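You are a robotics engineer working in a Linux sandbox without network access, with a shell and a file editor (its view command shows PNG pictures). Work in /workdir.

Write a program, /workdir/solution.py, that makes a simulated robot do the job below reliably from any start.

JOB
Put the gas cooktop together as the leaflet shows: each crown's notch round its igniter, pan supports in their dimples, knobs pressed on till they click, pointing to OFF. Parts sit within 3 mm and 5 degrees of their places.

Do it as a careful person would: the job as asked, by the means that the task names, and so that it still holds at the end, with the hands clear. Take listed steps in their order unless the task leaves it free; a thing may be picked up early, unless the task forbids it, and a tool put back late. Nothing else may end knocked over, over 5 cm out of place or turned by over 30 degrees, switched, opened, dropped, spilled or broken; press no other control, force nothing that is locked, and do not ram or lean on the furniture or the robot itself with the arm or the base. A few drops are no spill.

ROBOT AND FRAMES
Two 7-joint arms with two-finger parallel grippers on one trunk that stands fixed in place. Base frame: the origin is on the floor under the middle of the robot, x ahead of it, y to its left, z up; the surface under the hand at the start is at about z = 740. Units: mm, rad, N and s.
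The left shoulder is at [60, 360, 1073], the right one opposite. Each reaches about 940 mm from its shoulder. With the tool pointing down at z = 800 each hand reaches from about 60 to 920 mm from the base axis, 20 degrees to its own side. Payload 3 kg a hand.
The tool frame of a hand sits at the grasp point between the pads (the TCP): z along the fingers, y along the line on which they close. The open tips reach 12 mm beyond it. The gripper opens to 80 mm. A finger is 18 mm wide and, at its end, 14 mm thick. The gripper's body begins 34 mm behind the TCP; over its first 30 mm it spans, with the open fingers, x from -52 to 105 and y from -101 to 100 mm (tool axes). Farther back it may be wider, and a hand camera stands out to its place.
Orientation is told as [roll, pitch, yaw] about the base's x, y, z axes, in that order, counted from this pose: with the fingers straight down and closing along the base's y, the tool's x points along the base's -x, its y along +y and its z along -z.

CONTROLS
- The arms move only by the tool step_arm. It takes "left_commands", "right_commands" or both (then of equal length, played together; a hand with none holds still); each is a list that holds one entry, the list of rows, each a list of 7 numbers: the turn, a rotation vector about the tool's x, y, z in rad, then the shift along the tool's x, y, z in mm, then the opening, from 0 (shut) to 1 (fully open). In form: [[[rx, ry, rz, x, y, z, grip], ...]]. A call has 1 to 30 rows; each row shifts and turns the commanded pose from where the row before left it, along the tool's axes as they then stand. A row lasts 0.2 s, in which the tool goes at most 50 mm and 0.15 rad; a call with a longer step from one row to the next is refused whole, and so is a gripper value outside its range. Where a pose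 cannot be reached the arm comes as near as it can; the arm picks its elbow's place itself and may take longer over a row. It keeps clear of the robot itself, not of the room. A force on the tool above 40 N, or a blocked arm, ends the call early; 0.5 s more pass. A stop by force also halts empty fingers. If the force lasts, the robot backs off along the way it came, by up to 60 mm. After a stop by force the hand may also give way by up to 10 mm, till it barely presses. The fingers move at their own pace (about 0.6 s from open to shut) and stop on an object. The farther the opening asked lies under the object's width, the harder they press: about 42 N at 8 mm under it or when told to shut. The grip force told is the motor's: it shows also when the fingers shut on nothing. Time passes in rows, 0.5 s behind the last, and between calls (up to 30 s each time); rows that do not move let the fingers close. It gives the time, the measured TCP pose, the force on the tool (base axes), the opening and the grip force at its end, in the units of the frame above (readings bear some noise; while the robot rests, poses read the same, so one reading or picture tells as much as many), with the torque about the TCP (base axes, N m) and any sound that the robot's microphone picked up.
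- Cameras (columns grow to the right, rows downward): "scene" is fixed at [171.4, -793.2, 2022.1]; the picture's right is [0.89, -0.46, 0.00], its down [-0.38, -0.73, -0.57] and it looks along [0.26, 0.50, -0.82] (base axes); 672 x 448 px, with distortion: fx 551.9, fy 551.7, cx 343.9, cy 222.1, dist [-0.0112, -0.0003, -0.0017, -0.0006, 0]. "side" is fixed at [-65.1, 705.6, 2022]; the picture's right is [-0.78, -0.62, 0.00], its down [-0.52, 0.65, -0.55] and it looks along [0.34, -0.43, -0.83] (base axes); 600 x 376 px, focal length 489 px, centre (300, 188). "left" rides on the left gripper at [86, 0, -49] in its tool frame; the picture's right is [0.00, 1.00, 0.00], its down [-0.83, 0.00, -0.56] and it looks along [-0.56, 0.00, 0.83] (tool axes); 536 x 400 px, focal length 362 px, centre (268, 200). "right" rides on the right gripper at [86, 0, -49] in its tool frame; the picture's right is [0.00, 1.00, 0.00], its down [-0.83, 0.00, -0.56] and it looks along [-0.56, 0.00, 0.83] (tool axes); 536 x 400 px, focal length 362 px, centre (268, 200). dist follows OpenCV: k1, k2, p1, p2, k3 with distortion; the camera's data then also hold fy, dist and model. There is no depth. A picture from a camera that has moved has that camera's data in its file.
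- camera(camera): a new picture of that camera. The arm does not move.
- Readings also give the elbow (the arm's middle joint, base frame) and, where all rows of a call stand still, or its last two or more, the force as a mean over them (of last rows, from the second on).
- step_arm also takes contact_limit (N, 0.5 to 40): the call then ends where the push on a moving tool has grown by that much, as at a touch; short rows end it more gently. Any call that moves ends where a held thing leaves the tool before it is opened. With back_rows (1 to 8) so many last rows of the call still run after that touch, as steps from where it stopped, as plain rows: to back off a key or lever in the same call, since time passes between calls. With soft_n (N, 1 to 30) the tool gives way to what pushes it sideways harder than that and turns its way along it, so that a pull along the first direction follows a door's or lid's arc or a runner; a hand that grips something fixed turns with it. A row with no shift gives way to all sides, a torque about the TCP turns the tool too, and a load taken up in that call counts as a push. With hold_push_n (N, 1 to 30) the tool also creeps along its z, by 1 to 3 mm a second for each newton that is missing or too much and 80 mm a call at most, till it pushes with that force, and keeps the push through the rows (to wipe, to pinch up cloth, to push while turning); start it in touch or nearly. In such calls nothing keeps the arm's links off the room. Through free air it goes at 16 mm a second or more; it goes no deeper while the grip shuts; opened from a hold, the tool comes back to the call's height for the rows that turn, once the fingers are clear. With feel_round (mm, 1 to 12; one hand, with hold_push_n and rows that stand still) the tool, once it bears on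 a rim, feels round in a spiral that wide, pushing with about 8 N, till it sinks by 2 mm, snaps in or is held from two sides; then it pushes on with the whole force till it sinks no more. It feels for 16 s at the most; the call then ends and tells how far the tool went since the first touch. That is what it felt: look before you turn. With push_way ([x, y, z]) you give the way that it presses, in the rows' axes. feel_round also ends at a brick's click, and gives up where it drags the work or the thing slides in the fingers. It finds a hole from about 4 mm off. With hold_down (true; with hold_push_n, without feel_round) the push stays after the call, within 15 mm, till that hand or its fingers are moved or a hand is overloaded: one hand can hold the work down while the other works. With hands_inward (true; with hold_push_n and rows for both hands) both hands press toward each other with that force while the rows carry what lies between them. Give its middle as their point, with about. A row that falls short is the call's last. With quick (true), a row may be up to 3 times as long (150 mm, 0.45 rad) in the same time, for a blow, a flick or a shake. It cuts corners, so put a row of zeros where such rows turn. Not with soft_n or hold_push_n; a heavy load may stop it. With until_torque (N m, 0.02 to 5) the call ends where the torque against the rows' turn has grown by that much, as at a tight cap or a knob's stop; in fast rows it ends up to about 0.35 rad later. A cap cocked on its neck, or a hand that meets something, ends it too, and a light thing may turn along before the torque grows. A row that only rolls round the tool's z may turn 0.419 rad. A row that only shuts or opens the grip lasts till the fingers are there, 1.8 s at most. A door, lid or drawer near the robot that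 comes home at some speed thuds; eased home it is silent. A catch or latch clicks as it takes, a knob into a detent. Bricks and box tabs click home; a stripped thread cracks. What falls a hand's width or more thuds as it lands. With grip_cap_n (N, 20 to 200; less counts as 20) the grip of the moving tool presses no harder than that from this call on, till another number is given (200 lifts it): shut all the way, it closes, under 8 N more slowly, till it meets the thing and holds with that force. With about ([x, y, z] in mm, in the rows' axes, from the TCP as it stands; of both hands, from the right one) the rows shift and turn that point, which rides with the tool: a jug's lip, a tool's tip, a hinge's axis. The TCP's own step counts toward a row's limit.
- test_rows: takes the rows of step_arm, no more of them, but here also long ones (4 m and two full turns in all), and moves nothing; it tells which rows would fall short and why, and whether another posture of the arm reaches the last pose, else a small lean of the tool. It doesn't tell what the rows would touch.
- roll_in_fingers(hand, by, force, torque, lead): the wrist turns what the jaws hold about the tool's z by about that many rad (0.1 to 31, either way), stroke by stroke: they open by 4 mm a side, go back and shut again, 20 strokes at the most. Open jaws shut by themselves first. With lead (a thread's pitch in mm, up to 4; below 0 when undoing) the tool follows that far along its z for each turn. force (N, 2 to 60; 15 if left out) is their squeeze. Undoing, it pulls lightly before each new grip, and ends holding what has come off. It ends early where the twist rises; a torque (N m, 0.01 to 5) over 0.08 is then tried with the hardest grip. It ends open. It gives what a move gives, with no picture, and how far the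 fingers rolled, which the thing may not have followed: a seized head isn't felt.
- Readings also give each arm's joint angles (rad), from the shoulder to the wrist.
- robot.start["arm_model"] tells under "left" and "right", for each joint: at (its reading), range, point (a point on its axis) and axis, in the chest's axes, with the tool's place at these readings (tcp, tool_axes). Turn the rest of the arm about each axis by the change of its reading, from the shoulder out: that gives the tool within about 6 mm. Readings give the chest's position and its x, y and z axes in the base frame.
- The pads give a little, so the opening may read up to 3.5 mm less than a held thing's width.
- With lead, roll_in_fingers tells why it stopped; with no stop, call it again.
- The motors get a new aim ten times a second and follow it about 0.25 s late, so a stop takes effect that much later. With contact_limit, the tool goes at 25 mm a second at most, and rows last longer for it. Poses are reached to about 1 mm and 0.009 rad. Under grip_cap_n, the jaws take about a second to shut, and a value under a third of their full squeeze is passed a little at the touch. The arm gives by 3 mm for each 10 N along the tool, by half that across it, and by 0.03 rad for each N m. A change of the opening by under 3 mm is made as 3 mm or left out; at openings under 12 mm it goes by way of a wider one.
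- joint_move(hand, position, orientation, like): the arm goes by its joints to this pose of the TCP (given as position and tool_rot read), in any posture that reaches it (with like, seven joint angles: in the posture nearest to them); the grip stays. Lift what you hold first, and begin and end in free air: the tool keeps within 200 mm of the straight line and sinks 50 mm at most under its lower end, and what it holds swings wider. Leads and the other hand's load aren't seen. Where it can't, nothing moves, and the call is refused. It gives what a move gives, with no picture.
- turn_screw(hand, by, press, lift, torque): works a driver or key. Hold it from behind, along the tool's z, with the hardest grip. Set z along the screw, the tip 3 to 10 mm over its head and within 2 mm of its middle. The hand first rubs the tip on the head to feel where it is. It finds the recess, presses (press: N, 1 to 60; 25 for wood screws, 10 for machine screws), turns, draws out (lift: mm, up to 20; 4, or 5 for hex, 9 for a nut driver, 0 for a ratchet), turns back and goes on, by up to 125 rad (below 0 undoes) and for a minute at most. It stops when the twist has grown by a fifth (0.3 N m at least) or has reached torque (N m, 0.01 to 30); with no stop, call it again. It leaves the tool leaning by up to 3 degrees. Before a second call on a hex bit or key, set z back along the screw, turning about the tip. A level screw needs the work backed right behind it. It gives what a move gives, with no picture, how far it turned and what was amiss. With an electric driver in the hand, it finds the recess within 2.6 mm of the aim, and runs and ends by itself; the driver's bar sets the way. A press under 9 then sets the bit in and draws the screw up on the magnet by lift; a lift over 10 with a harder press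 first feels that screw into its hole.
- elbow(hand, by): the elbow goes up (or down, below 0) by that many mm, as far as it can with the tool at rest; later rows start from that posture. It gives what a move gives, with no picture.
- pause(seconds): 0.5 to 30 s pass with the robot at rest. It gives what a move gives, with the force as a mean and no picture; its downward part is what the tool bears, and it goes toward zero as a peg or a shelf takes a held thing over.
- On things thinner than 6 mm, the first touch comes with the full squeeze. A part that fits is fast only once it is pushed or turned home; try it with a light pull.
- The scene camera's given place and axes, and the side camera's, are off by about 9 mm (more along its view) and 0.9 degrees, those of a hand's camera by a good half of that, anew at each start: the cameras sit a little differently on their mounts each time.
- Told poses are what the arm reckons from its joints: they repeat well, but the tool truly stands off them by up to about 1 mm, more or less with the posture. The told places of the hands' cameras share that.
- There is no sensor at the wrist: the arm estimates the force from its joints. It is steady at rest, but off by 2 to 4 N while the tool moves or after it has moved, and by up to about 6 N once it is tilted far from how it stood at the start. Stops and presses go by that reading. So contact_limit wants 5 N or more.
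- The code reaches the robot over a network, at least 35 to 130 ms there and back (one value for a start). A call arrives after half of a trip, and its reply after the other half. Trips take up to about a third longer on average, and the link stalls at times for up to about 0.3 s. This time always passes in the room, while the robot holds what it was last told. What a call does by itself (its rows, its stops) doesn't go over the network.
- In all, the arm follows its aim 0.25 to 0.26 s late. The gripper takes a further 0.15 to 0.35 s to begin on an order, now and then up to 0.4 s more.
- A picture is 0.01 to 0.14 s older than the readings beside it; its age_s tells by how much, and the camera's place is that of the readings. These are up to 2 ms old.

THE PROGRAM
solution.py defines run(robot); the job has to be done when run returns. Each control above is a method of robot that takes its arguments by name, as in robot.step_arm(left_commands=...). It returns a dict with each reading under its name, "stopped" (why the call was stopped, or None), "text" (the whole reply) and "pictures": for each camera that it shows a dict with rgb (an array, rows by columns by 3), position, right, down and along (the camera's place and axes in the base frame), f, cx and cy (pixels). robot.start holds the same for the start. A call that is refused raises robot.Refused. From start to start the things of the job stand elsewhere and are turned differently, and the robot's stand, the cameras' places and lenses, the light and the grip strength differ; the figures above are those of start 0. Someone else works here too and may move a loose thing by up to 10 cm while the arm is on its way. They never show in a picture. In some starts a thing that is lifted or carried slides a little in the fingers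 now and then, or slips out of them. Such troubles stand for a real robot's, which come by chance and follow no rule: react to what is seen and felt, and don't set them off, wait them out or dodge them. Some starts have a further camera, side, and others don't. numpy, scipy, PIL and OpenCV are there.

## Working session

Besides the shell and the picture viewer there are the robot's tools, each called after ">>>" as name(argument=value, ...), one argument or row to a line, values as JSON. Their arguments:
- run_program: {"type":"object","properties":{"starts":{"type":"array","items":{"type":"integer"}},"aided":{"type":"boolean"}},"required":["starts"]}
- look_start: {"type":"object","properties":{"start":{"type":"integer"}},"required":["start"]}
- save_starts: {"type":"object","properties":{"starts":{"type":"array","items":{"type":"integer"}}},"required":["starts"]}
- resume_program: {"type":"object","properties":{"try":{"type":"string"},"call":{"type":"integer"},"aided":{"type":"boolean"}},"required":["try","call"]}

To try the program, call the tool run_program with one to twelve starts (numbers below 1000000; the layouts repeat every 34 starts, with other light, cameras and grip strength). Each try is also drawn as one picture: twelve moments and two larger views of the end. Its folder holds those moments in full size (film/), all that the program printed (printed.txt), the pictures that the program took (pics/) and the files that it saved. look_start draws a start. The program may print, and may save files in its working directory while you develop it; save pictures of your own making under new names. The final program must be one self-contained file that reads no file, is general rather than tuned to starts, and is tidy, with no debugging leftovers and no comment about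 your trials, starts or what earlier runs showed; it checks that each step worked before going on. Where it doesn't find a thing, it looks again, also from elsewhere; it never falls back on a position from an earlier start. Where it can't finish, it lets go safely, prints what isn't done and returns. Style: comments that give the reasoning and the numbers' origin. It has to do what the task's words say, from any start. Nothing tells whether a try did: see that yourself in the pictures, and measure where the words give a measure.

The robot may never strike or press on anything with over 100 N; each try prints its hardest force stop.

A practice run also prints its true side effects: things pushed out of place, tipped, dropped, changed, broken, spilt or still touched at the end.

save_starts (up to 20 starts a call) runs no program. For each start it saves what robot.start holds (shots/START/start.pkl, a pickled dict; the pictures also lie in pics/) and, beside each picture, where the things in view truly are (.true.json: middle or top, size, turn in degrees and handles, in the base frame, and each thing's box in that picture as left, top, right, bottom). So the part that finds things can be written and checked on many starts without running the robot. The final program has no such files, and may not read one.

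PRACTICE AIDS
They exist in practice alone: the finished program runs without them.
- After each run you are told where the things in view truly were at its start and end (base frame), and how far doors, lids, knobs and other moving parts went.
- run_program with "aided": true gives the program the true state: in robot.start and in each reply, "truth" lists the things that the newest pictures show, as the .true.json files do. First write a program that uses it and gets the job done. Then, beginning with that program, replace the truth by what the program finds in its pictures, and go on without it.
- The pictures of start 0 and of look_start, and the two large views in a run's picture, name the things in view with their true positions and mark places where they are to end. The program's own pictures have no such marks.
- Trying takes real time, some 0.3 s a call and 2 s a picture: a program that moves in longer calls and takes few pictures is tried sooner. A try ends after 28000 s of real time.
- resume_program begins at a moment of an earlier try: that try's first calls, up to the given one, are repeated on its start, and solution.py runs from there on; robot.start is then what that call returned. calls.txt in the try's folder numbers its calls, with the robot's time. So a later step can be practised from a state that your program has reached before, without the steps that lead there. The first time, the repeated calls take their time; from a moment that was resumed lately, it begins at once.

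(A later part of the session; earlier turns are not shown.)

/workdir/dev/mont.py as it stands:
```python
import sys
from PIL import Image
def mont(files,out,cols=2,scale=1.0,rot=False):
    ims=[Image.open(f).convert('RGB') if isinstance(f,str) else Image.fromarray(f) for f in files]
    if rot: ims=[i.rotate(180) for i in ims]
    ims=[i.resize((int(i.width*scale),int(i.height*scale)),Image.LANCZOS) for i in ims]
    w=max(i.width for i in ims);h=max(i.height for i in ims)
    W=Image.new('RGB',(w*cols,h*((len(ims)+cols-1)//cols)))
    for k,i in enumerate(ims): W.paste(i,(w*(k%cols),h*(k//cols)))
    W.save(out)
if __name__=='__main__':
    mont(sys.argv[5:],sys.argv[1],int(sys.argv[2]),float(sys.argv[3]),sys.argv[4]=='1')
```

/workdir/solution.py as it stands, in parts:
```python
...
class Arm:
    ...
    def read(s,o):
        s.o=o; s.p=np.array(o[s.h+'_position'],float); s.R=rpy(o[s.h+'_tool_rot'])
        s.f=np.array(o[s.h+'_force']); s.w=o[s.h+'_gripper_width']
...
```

View /workdir/v/a.png

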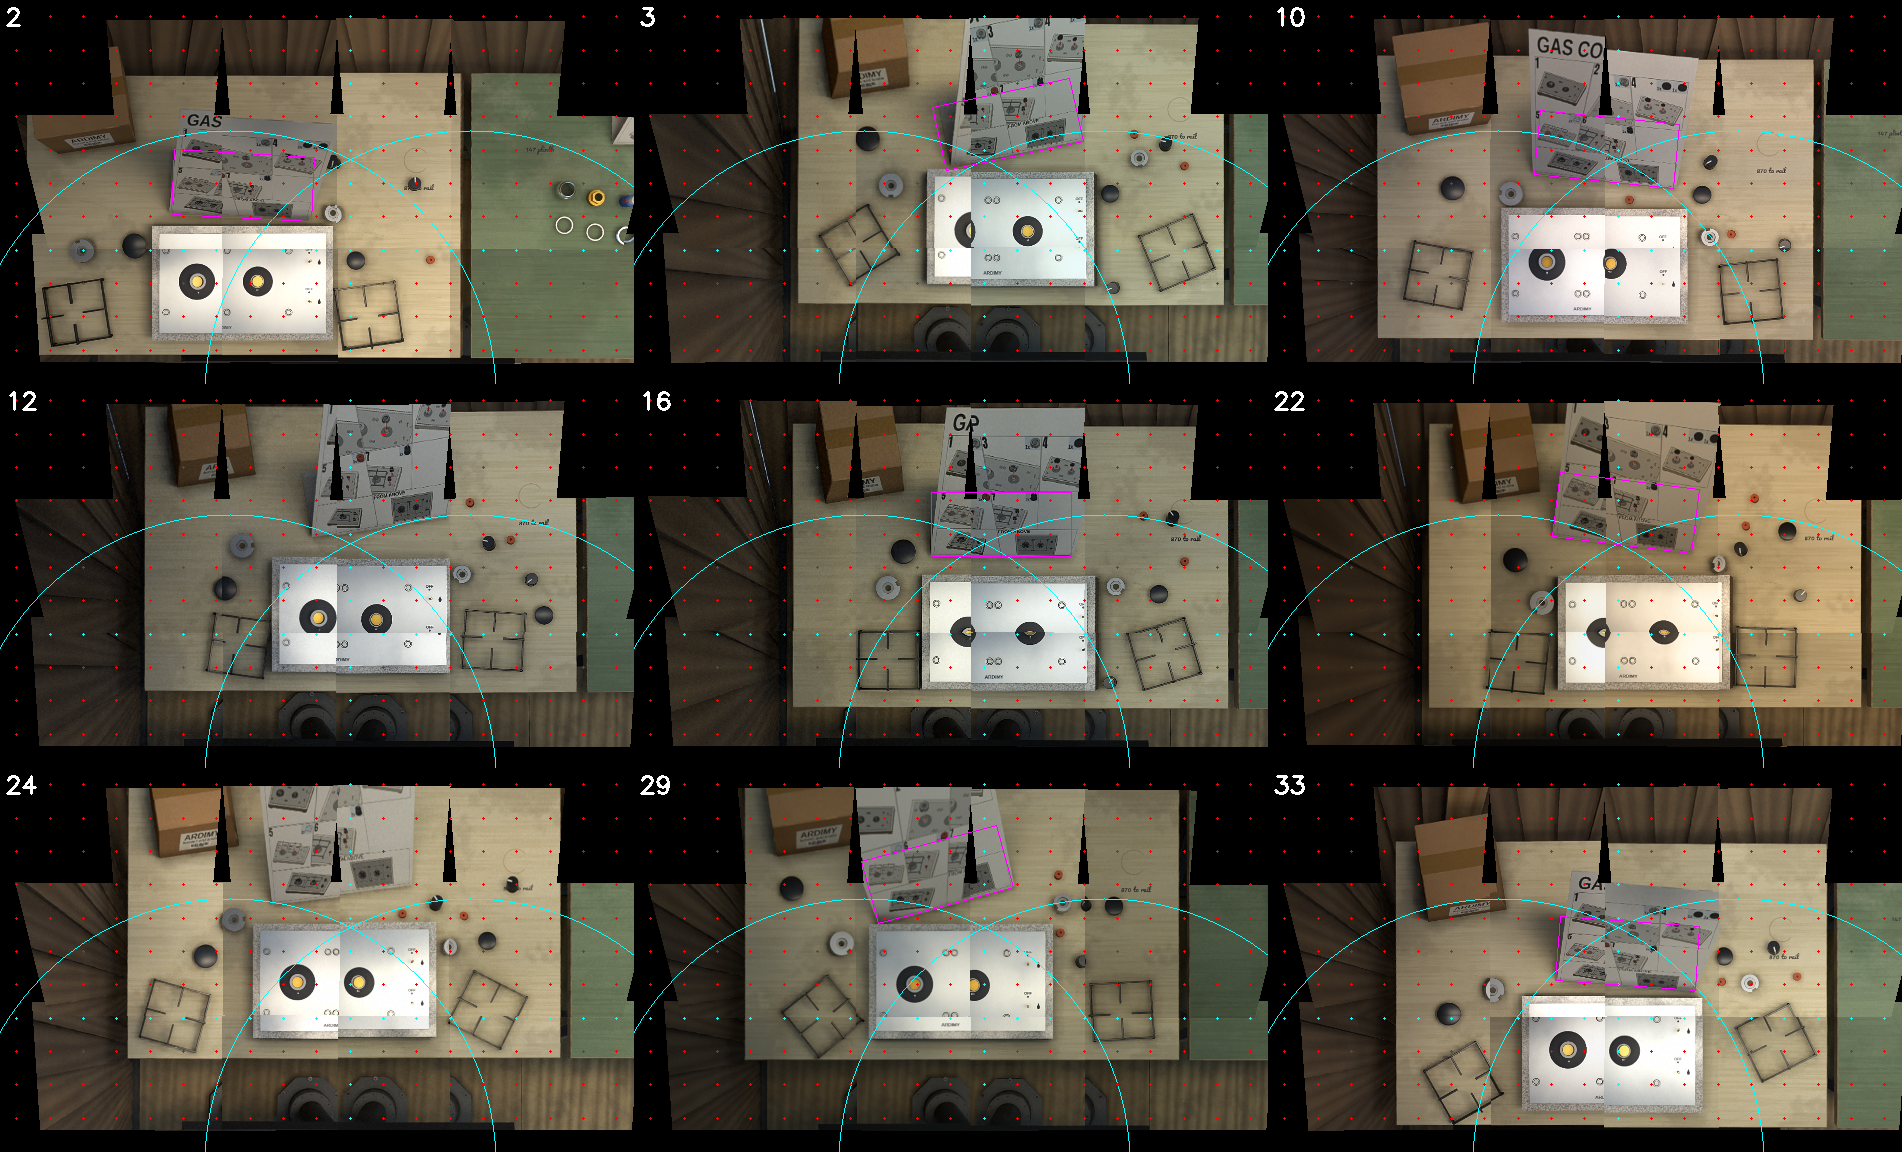

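```bash
cd /workdir
mkdir -p src; cat > src/00_head.py <<'E'
"""Assemble the gas cooktop in the leaflet's order: crowns, caps, pan supports, seals, knobs.

Everything is measured with the two hand cameras, by fitting the known shapes of the
things to the edges in the pictures.  The printed plate of the cooktop doubles as the
target on which each camera's mount is calibrated.  A part is looked at again just before
it is gripped, in the fingers just before it is set down, and once more on its seat.

Lengths are in mm and angles in rad.  The sizes of the things and of the hand were
measured in close-up pictures; heights of a thing count from its underside.
"""
from dataclasses import dataclass, field
from itertools import product

import cv2
import numpy as np
from scipy.ndimage import gaussian_filter1d, map_coordinates, maximum_filter
from scipy.spatial.transform import Rotation

UP = np.array([0.0, 0.0, 1.0])
TABLE_Z = 740.0
PLATE_Z = TABLE_Z + 50.0        # the steel plate lies on a slab of worktop


# ---------------------------------------------------------------------------- poses

def turn(vector):
    return Rotation.from_rotvec(vector).as_matrix()


def wrap(angle, period=2 * np.pi):
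    return (angle + period / 2) % period - period / 2


def heading(angle):
    return np.array([np.cos(angle), np.sin(angle), 0.0])


@dataclass
class Pose:
    """Where a frame stands: its origin, and its axes as columns."""
    p: np.ndarray
    R: np.ndarray

    @staticmethod
    def level(x, y, z, yaw=0.0):
        return Pose(np.array([x, y, z], float), turn(yaw * UP))

    def __call__(self, points):
        return np.asarray(points, float) @ self.R.T + self.p

    def __mul__(self, inner):
        return Pose(self(inner.p), self.R @ inner.R)

    def inverse(self):
        return Pose(-self.p @ self.R, self.R.T)

    def shifted(self, shift):
        return Pose(self.p + shift, self.R)

    def moved(self, step, frame):
        """Shifted by step[:3] along the frame's axes and turned by step[3:] about them."""
        return frame * Pose(np.asarray(step[:3], float), turn(step[3:])) * frame.inverse() * self

    @property
    def yaw(self):
        return np.arctan2(self.R[1, 0], self.R[0, 0])

    @property
    def tilt(self):
        return np.arccos(np.clip(self.R[2, 2], -1, 1))


E
cat > src/10_shapes.py <<'E'
# ---------------------------------------------------------------------------- shapes

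# How a piece's outline shows: the mix of R, G and B that rises on the way out of it.
# Grey metal may be lighter or darker than what is behind it, so any change counts there.
DARK, LIGHT, BRASS, RED, ANY = range(5)
EDGE_MIX = np.array([[1 / 3, 1 / 3, 1 / 3], [-1 / 3, -1 / 3, -1 / 3], [-0.3, 0, 1], [-1, 1, 0],
                     [0, 0, 0]])


@dataclass
class Piece:
    """A convex piece of a thing.  Solid pieces merge into one silhouette; marks lie on top."""
    points: np.ndarray
    edge: int
    solid: bool = True


def lathe(profile, at=(0, 0), sides=48):
    """Points of a body of revolution with these (radius, height) rims."""
    angles = np.arange(sides) * 2 * np.pi / sides
    return np.array([[at[0] + r * np.cos(a), at[1] + r * np.sin(a), z]
                     for r, z in profile for a in angles])


def box(xs, ys, zs):
    return np.array(list(product(xs, ys, zs)), float)


def quarters(points):
    return [points @ turn(k * np.pi / 2 * UP).T for k in range(4)]


# The cooktop's frame lies on the plate in the middle of the small burner, with x away from
# the robot and y toward the large burner.  The igniters stand on the -x side of their cups
# and the OFF dots on the +x side of their spindles.
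BURNERS = {"large": (0.0, 195.0), "small": (0.0, 0.0)}
DISC_RADIUS = {"large": 50.8, "small": 41.8}
SPINDLES = [(55.0, -143.0), (-55.0, -143.0)]
SPINDLE_HEIGHT = 25.0
CUP_HEIGHT = 12.0
FOOT_SPAN = 86.0                # dimples, and the supports' feet, lie this far out in x and y
SLAB = ((-163.0, 163.0), (-208.0, 318.0))
FLAME = np.array([[9, 0, 0], [-3, 5, 0], [-9, 2.5, 0], [-9, -2.5, 0], [-3, -5, 0]], float)

DISCS = [Piece(lathe([(DISC_RADIUS[size], 0)], at), DARK, False) for size, at in BURNERS.items()]
COOKTOP = DISCS + [Piece(box((-144.6, 144.6), (-189.6, 299.6), (0,)), ANY, False)]
for spindle in SPINDLES:
    COOKTOP += [Piece(lathe([(2.9, 0)], np.add(spindle, (25, 0)), 16), DARK, False),
                Piece(FLAME + (spindle[0], spindle[1] - 28, 0), DARK, False),
                Piece(lathe([(3, 0), (3, SPINDLE_HEIGHT - 1.2), (1.9, SPINDLE_HEIGHT)], spindle, 16),
                      BRASS)]

# The leaflet is an A3 board that leans back on a prop; its frame lies in the middle of its
# lower edge, with x toward the prop.
LEAFLET_TOP = np.array([136.0, 0.0, 264.0])
LEAFLET = [Piece(np.array([k * LEAFLET_TOP + (0, y, 0) for k in (0, 1) for y in (-210, 210)]), ANY)]


@dataclass(eq=False)
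class Kind:
    """A kind of loose part.  A crown's notch and a knob's pointer lie on its +x side."""
    name: str
    family: str
    radius: float
    height: float
    grip_height: float          # of the TCP over the part's underside
    grip_width: float
    shape: list = field(repr=False)


def crown(size, radius):
    # A ring on a neck that goes into the cup; the cap's spigot goes into the recess on top.
    return Kind(size + " crown", "crown", radius, 22.0, 22.0, 2 * radius,
                [Piece(lathe([(radius, 8), (radius, 21), (radius - 1, 22)]), ANY),
                 Piece(lathe([(14, 0), (14, 8)]), ANY),
                 Piece(lathe([(15.7, 22)]), ANY, False)])


def cap(size, radius):
    return Kind(size + " cap", "cap", radius, 12.0, 14.5, 2 * radius,
                [Piece(lathe([(radius, 3), (radius, 9), (radius - 3, 12)]), DARK),
                 Piece(lathe([(14, 0), (14, 3)]), DARK)])


CROWNS = {"large": crown("large", 34.7), "small": crown("small", 25.7)}
CAPS = {"large": cap("large", 36.0), "small": cap("small", 27.0)}
SEAL = Kind("spindle seal", "seal", 11.3, 9.0, 14.0, 22.6,
            [Piece(lathe([(11.3, 0), (11.3, 9)]), RED)])
KNOB = Kind("knob", "knob", 19.0, 26.0, 24.0, 34.6,
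            [Piece(lathe([(17.3, 4), (17.3, 25), (16.3, 26)]), DARK),
             Piece(lathe([(19, 0), (19, 3), (17.3, 4.5)]), DARK)])
# A square frame on four feet; from the middle of each side a post carries a bar that points
# inward and bears the pan.
SUPPORT = Kind("pan support", "support", 128.0, 44.0, 44.0, 5.0,
               [Piece(points, DARK) for one in (box((83, 89), (-89, 89), (14, 22)),
                                                box((29, 88.5), (-2.5, 2.5), (34, 44)),
                                                box((83.5, 88.5), (-2.5, 2.5), (22, 44)),
                                                lathe([(4.5, 0), (4.5, 14)], (86, 86), 12))
                for points in quarters(one)])
ROUND_KINDS = [*CROWNS.values(), *CAPS.values(), SEAL, KNOB]


E
cat > src/20_view.py <<'E'
# ---------------------------------------------------------------------------- pictures

# The hand camera's nominal place in the tool frame; it looks 34 degrees off the fingers.
CAMERA_TILT = np.arctan2(0.5628, 0.8266)
CAMERA_IN_TOOL = Pose(np.array([85.7, 0.0, -49.2]),
                      turn([0, -CAMERA_TILT, 0]) @ turn(np.pi / 2 * UP))


def finger_pieces(opening):
    """Corners of both fingers in the tool frame: the pad, and the shank that slants outward."""
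    inner = opening / 2
    pad = box((-9.5, 9.5), (inner - 1, inner + 15), (-5.5, 12.5))
    shank = np.vstack([box((-10, 10), (inner + 8, inner + 15), (-5,)),
                       box((-12, 12), (inner + 14, inner + 27), (-20, -36))])
    return [points * (1, side, 1) for points in (pad, shank) for side in (1, -1)]


class View:
    """A picture of a hand camera, with the pose of the tool that it was taken from."""

    def __init__(self, picture, tcp, opening, mount):
        self.rgb = picture["rgb"].astype(np.float32)
        self.focal = picture["f"]
        self.centre = np.array([picture["cx"], picture["cy"]]) - 0.5
        # The camera's axes are told with more digits than the tool's.
        axes = np.column_stack([picture["right"], picture["down"], picture["along"]])
        self.tool = Pose(np.array(tcp, float),
                         Rotation.from_matrix(axes).as_matrix() @ CAMERA_IN_TOOL.R.T)
        self.opening = opening
        self.set_mount(mount)

    def set_mount(self, mount):
        """mount: the camera's shift and turn from its nominal place, in its own axes."""
        self.camera = self.tool * CAMERA_IN_TOOL * Pose(mount[:3], turn(mount[3:]))
        self.open = np.zeros(self.rgb.shape[:2], np.uint8)
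        self.open[3:-3, 3:-3] = 1
        for piece in finger_pieces(self.opening):
            self.cover(self.tool(piece), self.open, margin=4)

    def project(self, points):
        local = (points - self.camera.p) @ self.camera.R
        return self.centre + self.focal * local[..., :2] / np.maximum(local[..., 2:], 1.0)

    def hull(self, points):
        return cv2.convexHull(np.clip(self.project(points), -5000, 5000).astype(np.float32))

    def cover(self, points, mask, margin=0):
        """Clear the mask where a convex body with these corners shows."""
        hull = np.round(self.hull(points)).astype(np.int32)
        cv2.fillConvexPoly(mask, hull, 0)
        if margin:
            cv2.polylines(mask, [hull], True, 0, 2 * margin)

    def open_except(self, bodies):
        mask = self.open.copy()
        for body in bodies:
            self.cover(body, mask, margin=2)
        return mask

    def shows(self, pixels, mask=None):
        mask = self.open if mask is None else mask
        column, row = np.round(pixels[..., 0]).astype(int), np.round(pixels[..., 1]).astype(int)
        return mask[np.clip(row, 0, mask.shape[0] - 1), np.clip(column, 0, mask.shape[1] - 1)] > 0

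    def colours(self, pixels):
        return np.stack([map_coordinates(self.rgb[..., k], [pixels[..., 1], pixels[..., 0]],
                                         order=1, mode="nearest") for k in range(3)], axis=-1)

    def scale_at(self, point):
        """Millimetres per pixel."""
        return np.linalg.norm(point - self.camera.p) / self.focal


class Grid:
    """A raster over a level rectangle, onto which pictures are laid out as maps."""

    def __init__(self, xs, ys, cell):
        self.cell = cell
        self.x, self.y = np.meshgrid(np.arange(*xs, cell), np.arange(*ys, cell), indexing="ij")

    @staticmethod
    def around(point, reach, cell):
        return Grid((point[0] - reach, point[0] + reach), (point[1] - reach, point[1] + reach), cell)

    def lay_out(self, view, image, z, mask=None):
        """The image on the plane at height z, and where the view shows that plane."""
        pixels = view.project(np.dstack([self.x, self.y, np.full_like(self.x, z, float)]))
        pixels = np.clip(pixels, -9, 9999).astype(np.float32)
        laid = cv2.remap(image, pixels, None, cv2.INTER_LINEAR, borderMode=cv2.BORDER_REPLICATE)
        return laid, view.shows(pixels, mask)

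    def peaks(self, score, least, apart, most):
        size = int(2 * apart / self.cell) + 1
        rows, columns = np.nonzero((score == maximum_filter(score, size)) & (score > least))
        order = np.argsort(-score[rows, columns])[:most]
        return list(zip(rows[order], columns[order]))

    def kernel(self, radius):
        """Offsets in x and y of the cells of a square filter."""
        steps = np.arange(-np.ceil(radius / self.cell), np.ceil(radius / self.cell) + 1) * self.cell
        return np.meshgrid(steps, steps, indexing="ij")


def correlate(image, kernel):
    return cv2.filter2D(image.astype(np.float32), -1, kernel.astype(np.float32),
                        borderType=cv2.BORDER_CONSTANT)


# ---------------------------------------------------------------------------- fitting shapes

def outline(view, shape, pose, mask):
    """Points about 3 pixels apart on a shape's outline: place, pixel, outward normal, edge."""
    corners = [pose(piece.points) for piece in shape]
    found = []
    for piece, points in zip(shape, corners):
        if ((points - view.camera.p) @ view.camera.R[:, 2]).max() < 20:
            continue
        ring = points[cv2.convexHull(view.project(points).astype(np.float32), returnPoints=False)[:, 0]]
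        sides = np.roll(ring, -1, axis=0) - ring
        lengths = np.linalg.norm(sides, axis=1)
        ends = np.cumsum(lengths)
        step = max(3 * view.scale_at(ring.mean(axis=0)), ends[-1] / 200)
        along = np.linspace(0, ends[-1], max(int(ends[-1] / step), 10), endpoint=False) + 1e-3
        side = np.searchsorted(ends, along)
        direction = sides[side] / lengths[side, None]
        places = ring[side] + direction * (along - ends[side] + lengths[side])[:, None]
        pixels = view.project(places)
        tangent = view.project(places + 0.1 * direction) - pixels
        normals = tangent[:, ::-1] * (1, -1) / (np.linalg.norm(tangent, axis=1, keepdims=True) + 1e-9)
        keep = view.shows(pixels + 2 * normals, mask) & view.shows(pixels - 2 * normals, mask)
        if piece.solid and keep.any():
            clear = np.ones_like(view.open)
            for other, other_points in zip(shape, corners):
                if other.solid and other is not piece:
                    view.cover(other_points, clear)
            keep &= view.shows(pixels + 1.5 * normals, clear)
        found.append(np.column_stack([places, pixels, normals, np.full(len(side), piece.edge)])[keep])
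    found = np.vstack(found) if found else np.zeros((0, 8))
    return found[:, :3], found[:, 3:5], found[:, 5:7], found[:, 7].astype(int)


@dataclass
class Edges:
    """Edges found across an outline."""
    places: np.ndarray
    pull: np.ndarray            # pixels that the outline moves outward per mm of each axis
    gap: np.ndarray             # pixels from the outline out to the edge
    weight: np.ndarray          # 0 where no edge shows, 1 for a clear one

    def slopes(self, frame):
        """How the outline answers shifts along the frame's axes and turns about them."""
        return np.hstack([self.pull @ frame.R, np.cross(self.places - frame.p, self.pull) @ frame.R])


def find_edges(view, shape, pose, reach, mask=None):
    """The strongest edge within reach (pixels) of each point of the shape's outline."""
    places, pixels, normals, edge = outline(view, shape, pose, mask)
    offsets = np.arange(-reach - 2, reach + 2.01, 0.5)
    profiles = view.colours(pixels[:, None] + normals[:, None] * offsets[:, None])
    rise = 2 * gaussian_filter1d(profiles, 1.4, axis=1, order=1, mode="nearest")
    strength = np.where((edge == ANY)[:, None], np.sqrt((rise ** 2).mean(axis=2)),
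                        np.einsum("nok,nk->no", rise, EDGE_MIX[edge]))
    middle, before, after = strength[:, 1:-1], strength[:, :-2], strength[:, 2:]
    offsets = offsets[1:-1]
    is_peak = (middle >= before) & (middle > after) & (np.abs(offsets) <= reach)
    # Of two like edges the nearer one is the likelier.
    merit = np.where(is_peak, np.maximum(middle, 0), 0) * (1 - 0.5 * (offsets / reach) ** 2).clip(0)
    best = (np.arange(len(merit)), merit.argmax(axis=1))
    bend = np.minimum(before[best] - 2 * middle[best] + after[best], -1e-6)
    gap = offsets[best[1]] + np.clip(0.25 * (before[best] - after[best]) / bend, -0.25, 0.25)
    # Grain gives slopes of 1 to 2 grey levels per pixel.
    weight = np.where(merit[best] > 0, np.clip((middle[best] - 1.5) / 4, 0, 1), 0)
    pull = np.column_stack([((view.project(places + 0.1 * axis) - pixels) * normals).sum(axis=1) / 0.1
                            for axis in np.eye(3)])
    return Edges(places, pull, gap, weight)


def solve_step(slopes, gap, weight, so_far, spread, tolerance):
    """Least squares that gives up on far edges; the unknowns stay near zero by their spread."""
    step = np.zeros(len(spread))
    scaled = slopes * spread
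    for width in (3 * tolerance, 2 * tolerance, tolerance, tolerance):
        miss = gap - slopes @ step
        trust = weight / (1 + (miss / width) ** 2) ** 2
        normal = scaled.T @ (scaled * trust[:, None]) + np.eye(len(spread))
        step = spread * np.linalg.solve(normal, scaled.T @ (trust * gap) - so_far / spread)
    return step


@dataclass
class Fit:
    pose: Pose
    match: float                # share of the visible outline that lies on an edge
    count: int                  # visible points of the outline


def fit_shape(view, shape, pose, spread, reach, frame=None, mask=None):
    """Move a shape onto its edges.

    spread: how far the shifts along and the turns about the frame's axes may be off.
    reach: how far off the outline may be at first, in mm.
    """
    frame = frame or Pose(pose.p, np.eye(3))
    spread = np.maximum(np.array(spread, float), 1e-6)
    reach = max(reach / view.scale_at(frame.p), 2.0)
    total = np.zeros(6)
    for width in (reach, reach, max(reach / 2, 2), max(reach / 4, 2), 2):
        edges = find_edges(view, shape, pose.moved(total, frame), width, mask)
        slopes = edges.slopes(frame.shifted(frame.R @ total[:3]))
        step = solve_step(slopes, edges.gap, edges.weight, total, spread, max(width / 3, 0.7))
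        total += step
    on_edge = edges.weight * (np.abs(edges.gap - slopes @ step) < 1.0)
    return Fit(pose.moved(total, frame), on_edge.sum() / max(len(on_edge), 1), len(on_edge))


def calibrate(views, mount, cooktop):
    """One camera's mount and the cooktop's pose, from views of the plate with the wrist turned.

    The mount is off by several mm and about 0.01 rad.  Each view also gets a small error of
    its own, since the told pose of the tool is off by up to 1 mm with the arm's posture.
    """
    spread = np.r_[[6.0] * 3, [0.012] * 3, 20, 20, 0.5, 1e-6, 1e-6, 0.05,
                   np.tile([0.4] * 3 + [0.002] * 3, len(views))]
    total = np.r_[mount, np.zeros(len(spread) - 6)]
    frame = Pose(cooktop.p, np.eye(3))
    for shape, reach in ((DISCS, 16), (DISCS, 10), (DISCS, 5), (COOKTOP, 2.5), (COOKTOP, 1), (COOKTOP, 0)):
        rows, gaps, weights = [], [], []
        for k, view in enumerate(views):
            own = slice(12 + 6 * k, 18 + 6 * k)
            view.set_mount(total[:6] + total[own])
            width = max(reach / view.scale_at(cooktop.p), 2.0)
            edges = find_edges(view, shape, cooktop.moved(total[6:12], frame), width)
            slopes = np.zeros((len(edges.gap), len(spread)))
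            slopes[:, :6] = slopes[:, own] = -edges.slopes(view.camera)
            slopes[:, 6:12] = edges.slopes(frame)
            rows.append(slopes)
            gaps.append(edges.gap)
            weights.append(edges.weight)
        rows, gaps, weights = np.vstack(rows), np.concatenate(gaps), np.concatenate(weights)
        step = solve_step(rows, gaps, weights, total, spread, max(reach / 2, 0.7))
        total += step
    for view in views:
        view.set_mount(total[:6])
    on_edge = weights * (np.abs(gaps - rows @ step) < 1.0)
    return total[:6], Fit(cooktop.moved(total[6:12], frame), on_edge.mean(), len(on_edge))


E
cat > dev/lib.py <<'E'
import glob,pickle,os,sys,time
sys.path.insert(0,'/workdir/dev')
from mont import mont
_src=''.join(open(f).read() for f in sorted(glob.glob('/workdir/src/*.py')))
open('/workdir/dev/_all.py','w').write(_src)
from _all import *
TR=pickle.load(open('/workdir/dev/truth.pkl','rb'))
def load(run,pat='v*'): return [pickle.load(open(f,'rb')) for f in sorted(glob.glob(f'/workdir/runs/{run}/{pat}.pkl'))]
def mkview(v,mount=np.zeros(6)): return View(v['pic'],v['p'],v.get('w',80.),mount)
def survey_raw(s): return load(os.path.basename(glob.glob(f'/workdir/runs/0[01]*_start{s+34}')[0]),'s[0-3]*')
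def overlay(view,shape,pose,z=3,crop=True,gamma=.7,im=None,pad=25):
    pl,px,n,e=outline(view,shape,pose,None)
    if im is None: im=cv2.resize((255*(view.rgb/255)**gamma).astype(np.uint8),None,fx=z,fy=z,interpolation=cv2.INTER_CUBIC)
    for p in px: cv2.circle(im,tuple(int(round(((c+.5)*z-.5)*4)) for c in p),3,(0,255,0),-1,shift=2)
    if crop and len(px):
        a=np.maximum((px.min(0)-pad)*z,0).astype(int); b=((px.max(0)+pad)*z).astype(int); im=im[a[1]:b[1],a[0]:b[0]]
    return np.ascontiguousarray(im[::-1,::-1]) if crop is not None else im
E
python3 - <<'E'
import sys; sys.path.insert(0,'dev')
from lib import *
np.set_printoptions(precision=3,suppress=True,linewidth=150)
print(Rotation.from_matrix(CAMERA_IN_TOOL.R).as_rotvec())
V=load('005_start1')
for I in (list(range(12)),[1,2,3,4,6,7,10],list(range(22,28))):
    vs=[mkview(V[i]) for i in I]; t=time.time()
    m,f=calibrate(vs,np.zeros(6),Pose.level(552,-30,790)); print(m,f.pose.p,np.degrees(f.pose.yaw),f.match,f.count,time.time()-t)
    if I[0]==0: mR,ck=m,f.pose
    mL=m
pickle.dump((mR,mL,ck),open('dev/cal1.pkl','wb'))
ims=[]
for i in (5,6,14,16):
    v=mkview(V[i],mR); f=fit_shape(v,COOKTOP,ck,[1,1,1,.004,.004,.004],3,Pose(ck([0,-143,0]),np.eye(3))); print(f.pose.p,f.match,f.count)
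    ims.append(overlay(v,COOKTOP,f.pose,2,False))
mont(ims,'v/a.png',2,.9)
E
```

```text
[-0.468 -0.468  1.52 ]
[-1.812  4.307 -8.6   -0.006 -0.008  0.002] [555.65  -35.298 790.375] 0.031178482445098608 0.9381234157857278 3475 0.2328624725341797
[-1.916  4.016 -8.317 -0.006 -0.008  0.002] [555.77  -35.224 789.981] 0.007363056392347084 0.9262849198641658 2113 0.12042593955993652
[ 2.887  1.903 -1.69  -0.001  0.004  0.003] [555.091 -34.79  789.845] 0.1258314582252645 0.9614597453432573 1714 0.12045621871948242
[555.453 -35.526 789.948] 0.8893623233307153 256
[555.656 -34.848 790.402] 0.8516129032258064 310
[557.94  -35.992 789.723] 0.799107853780713 551
[557.894 -36.343 790.819] 0.7470765233175475 293
```

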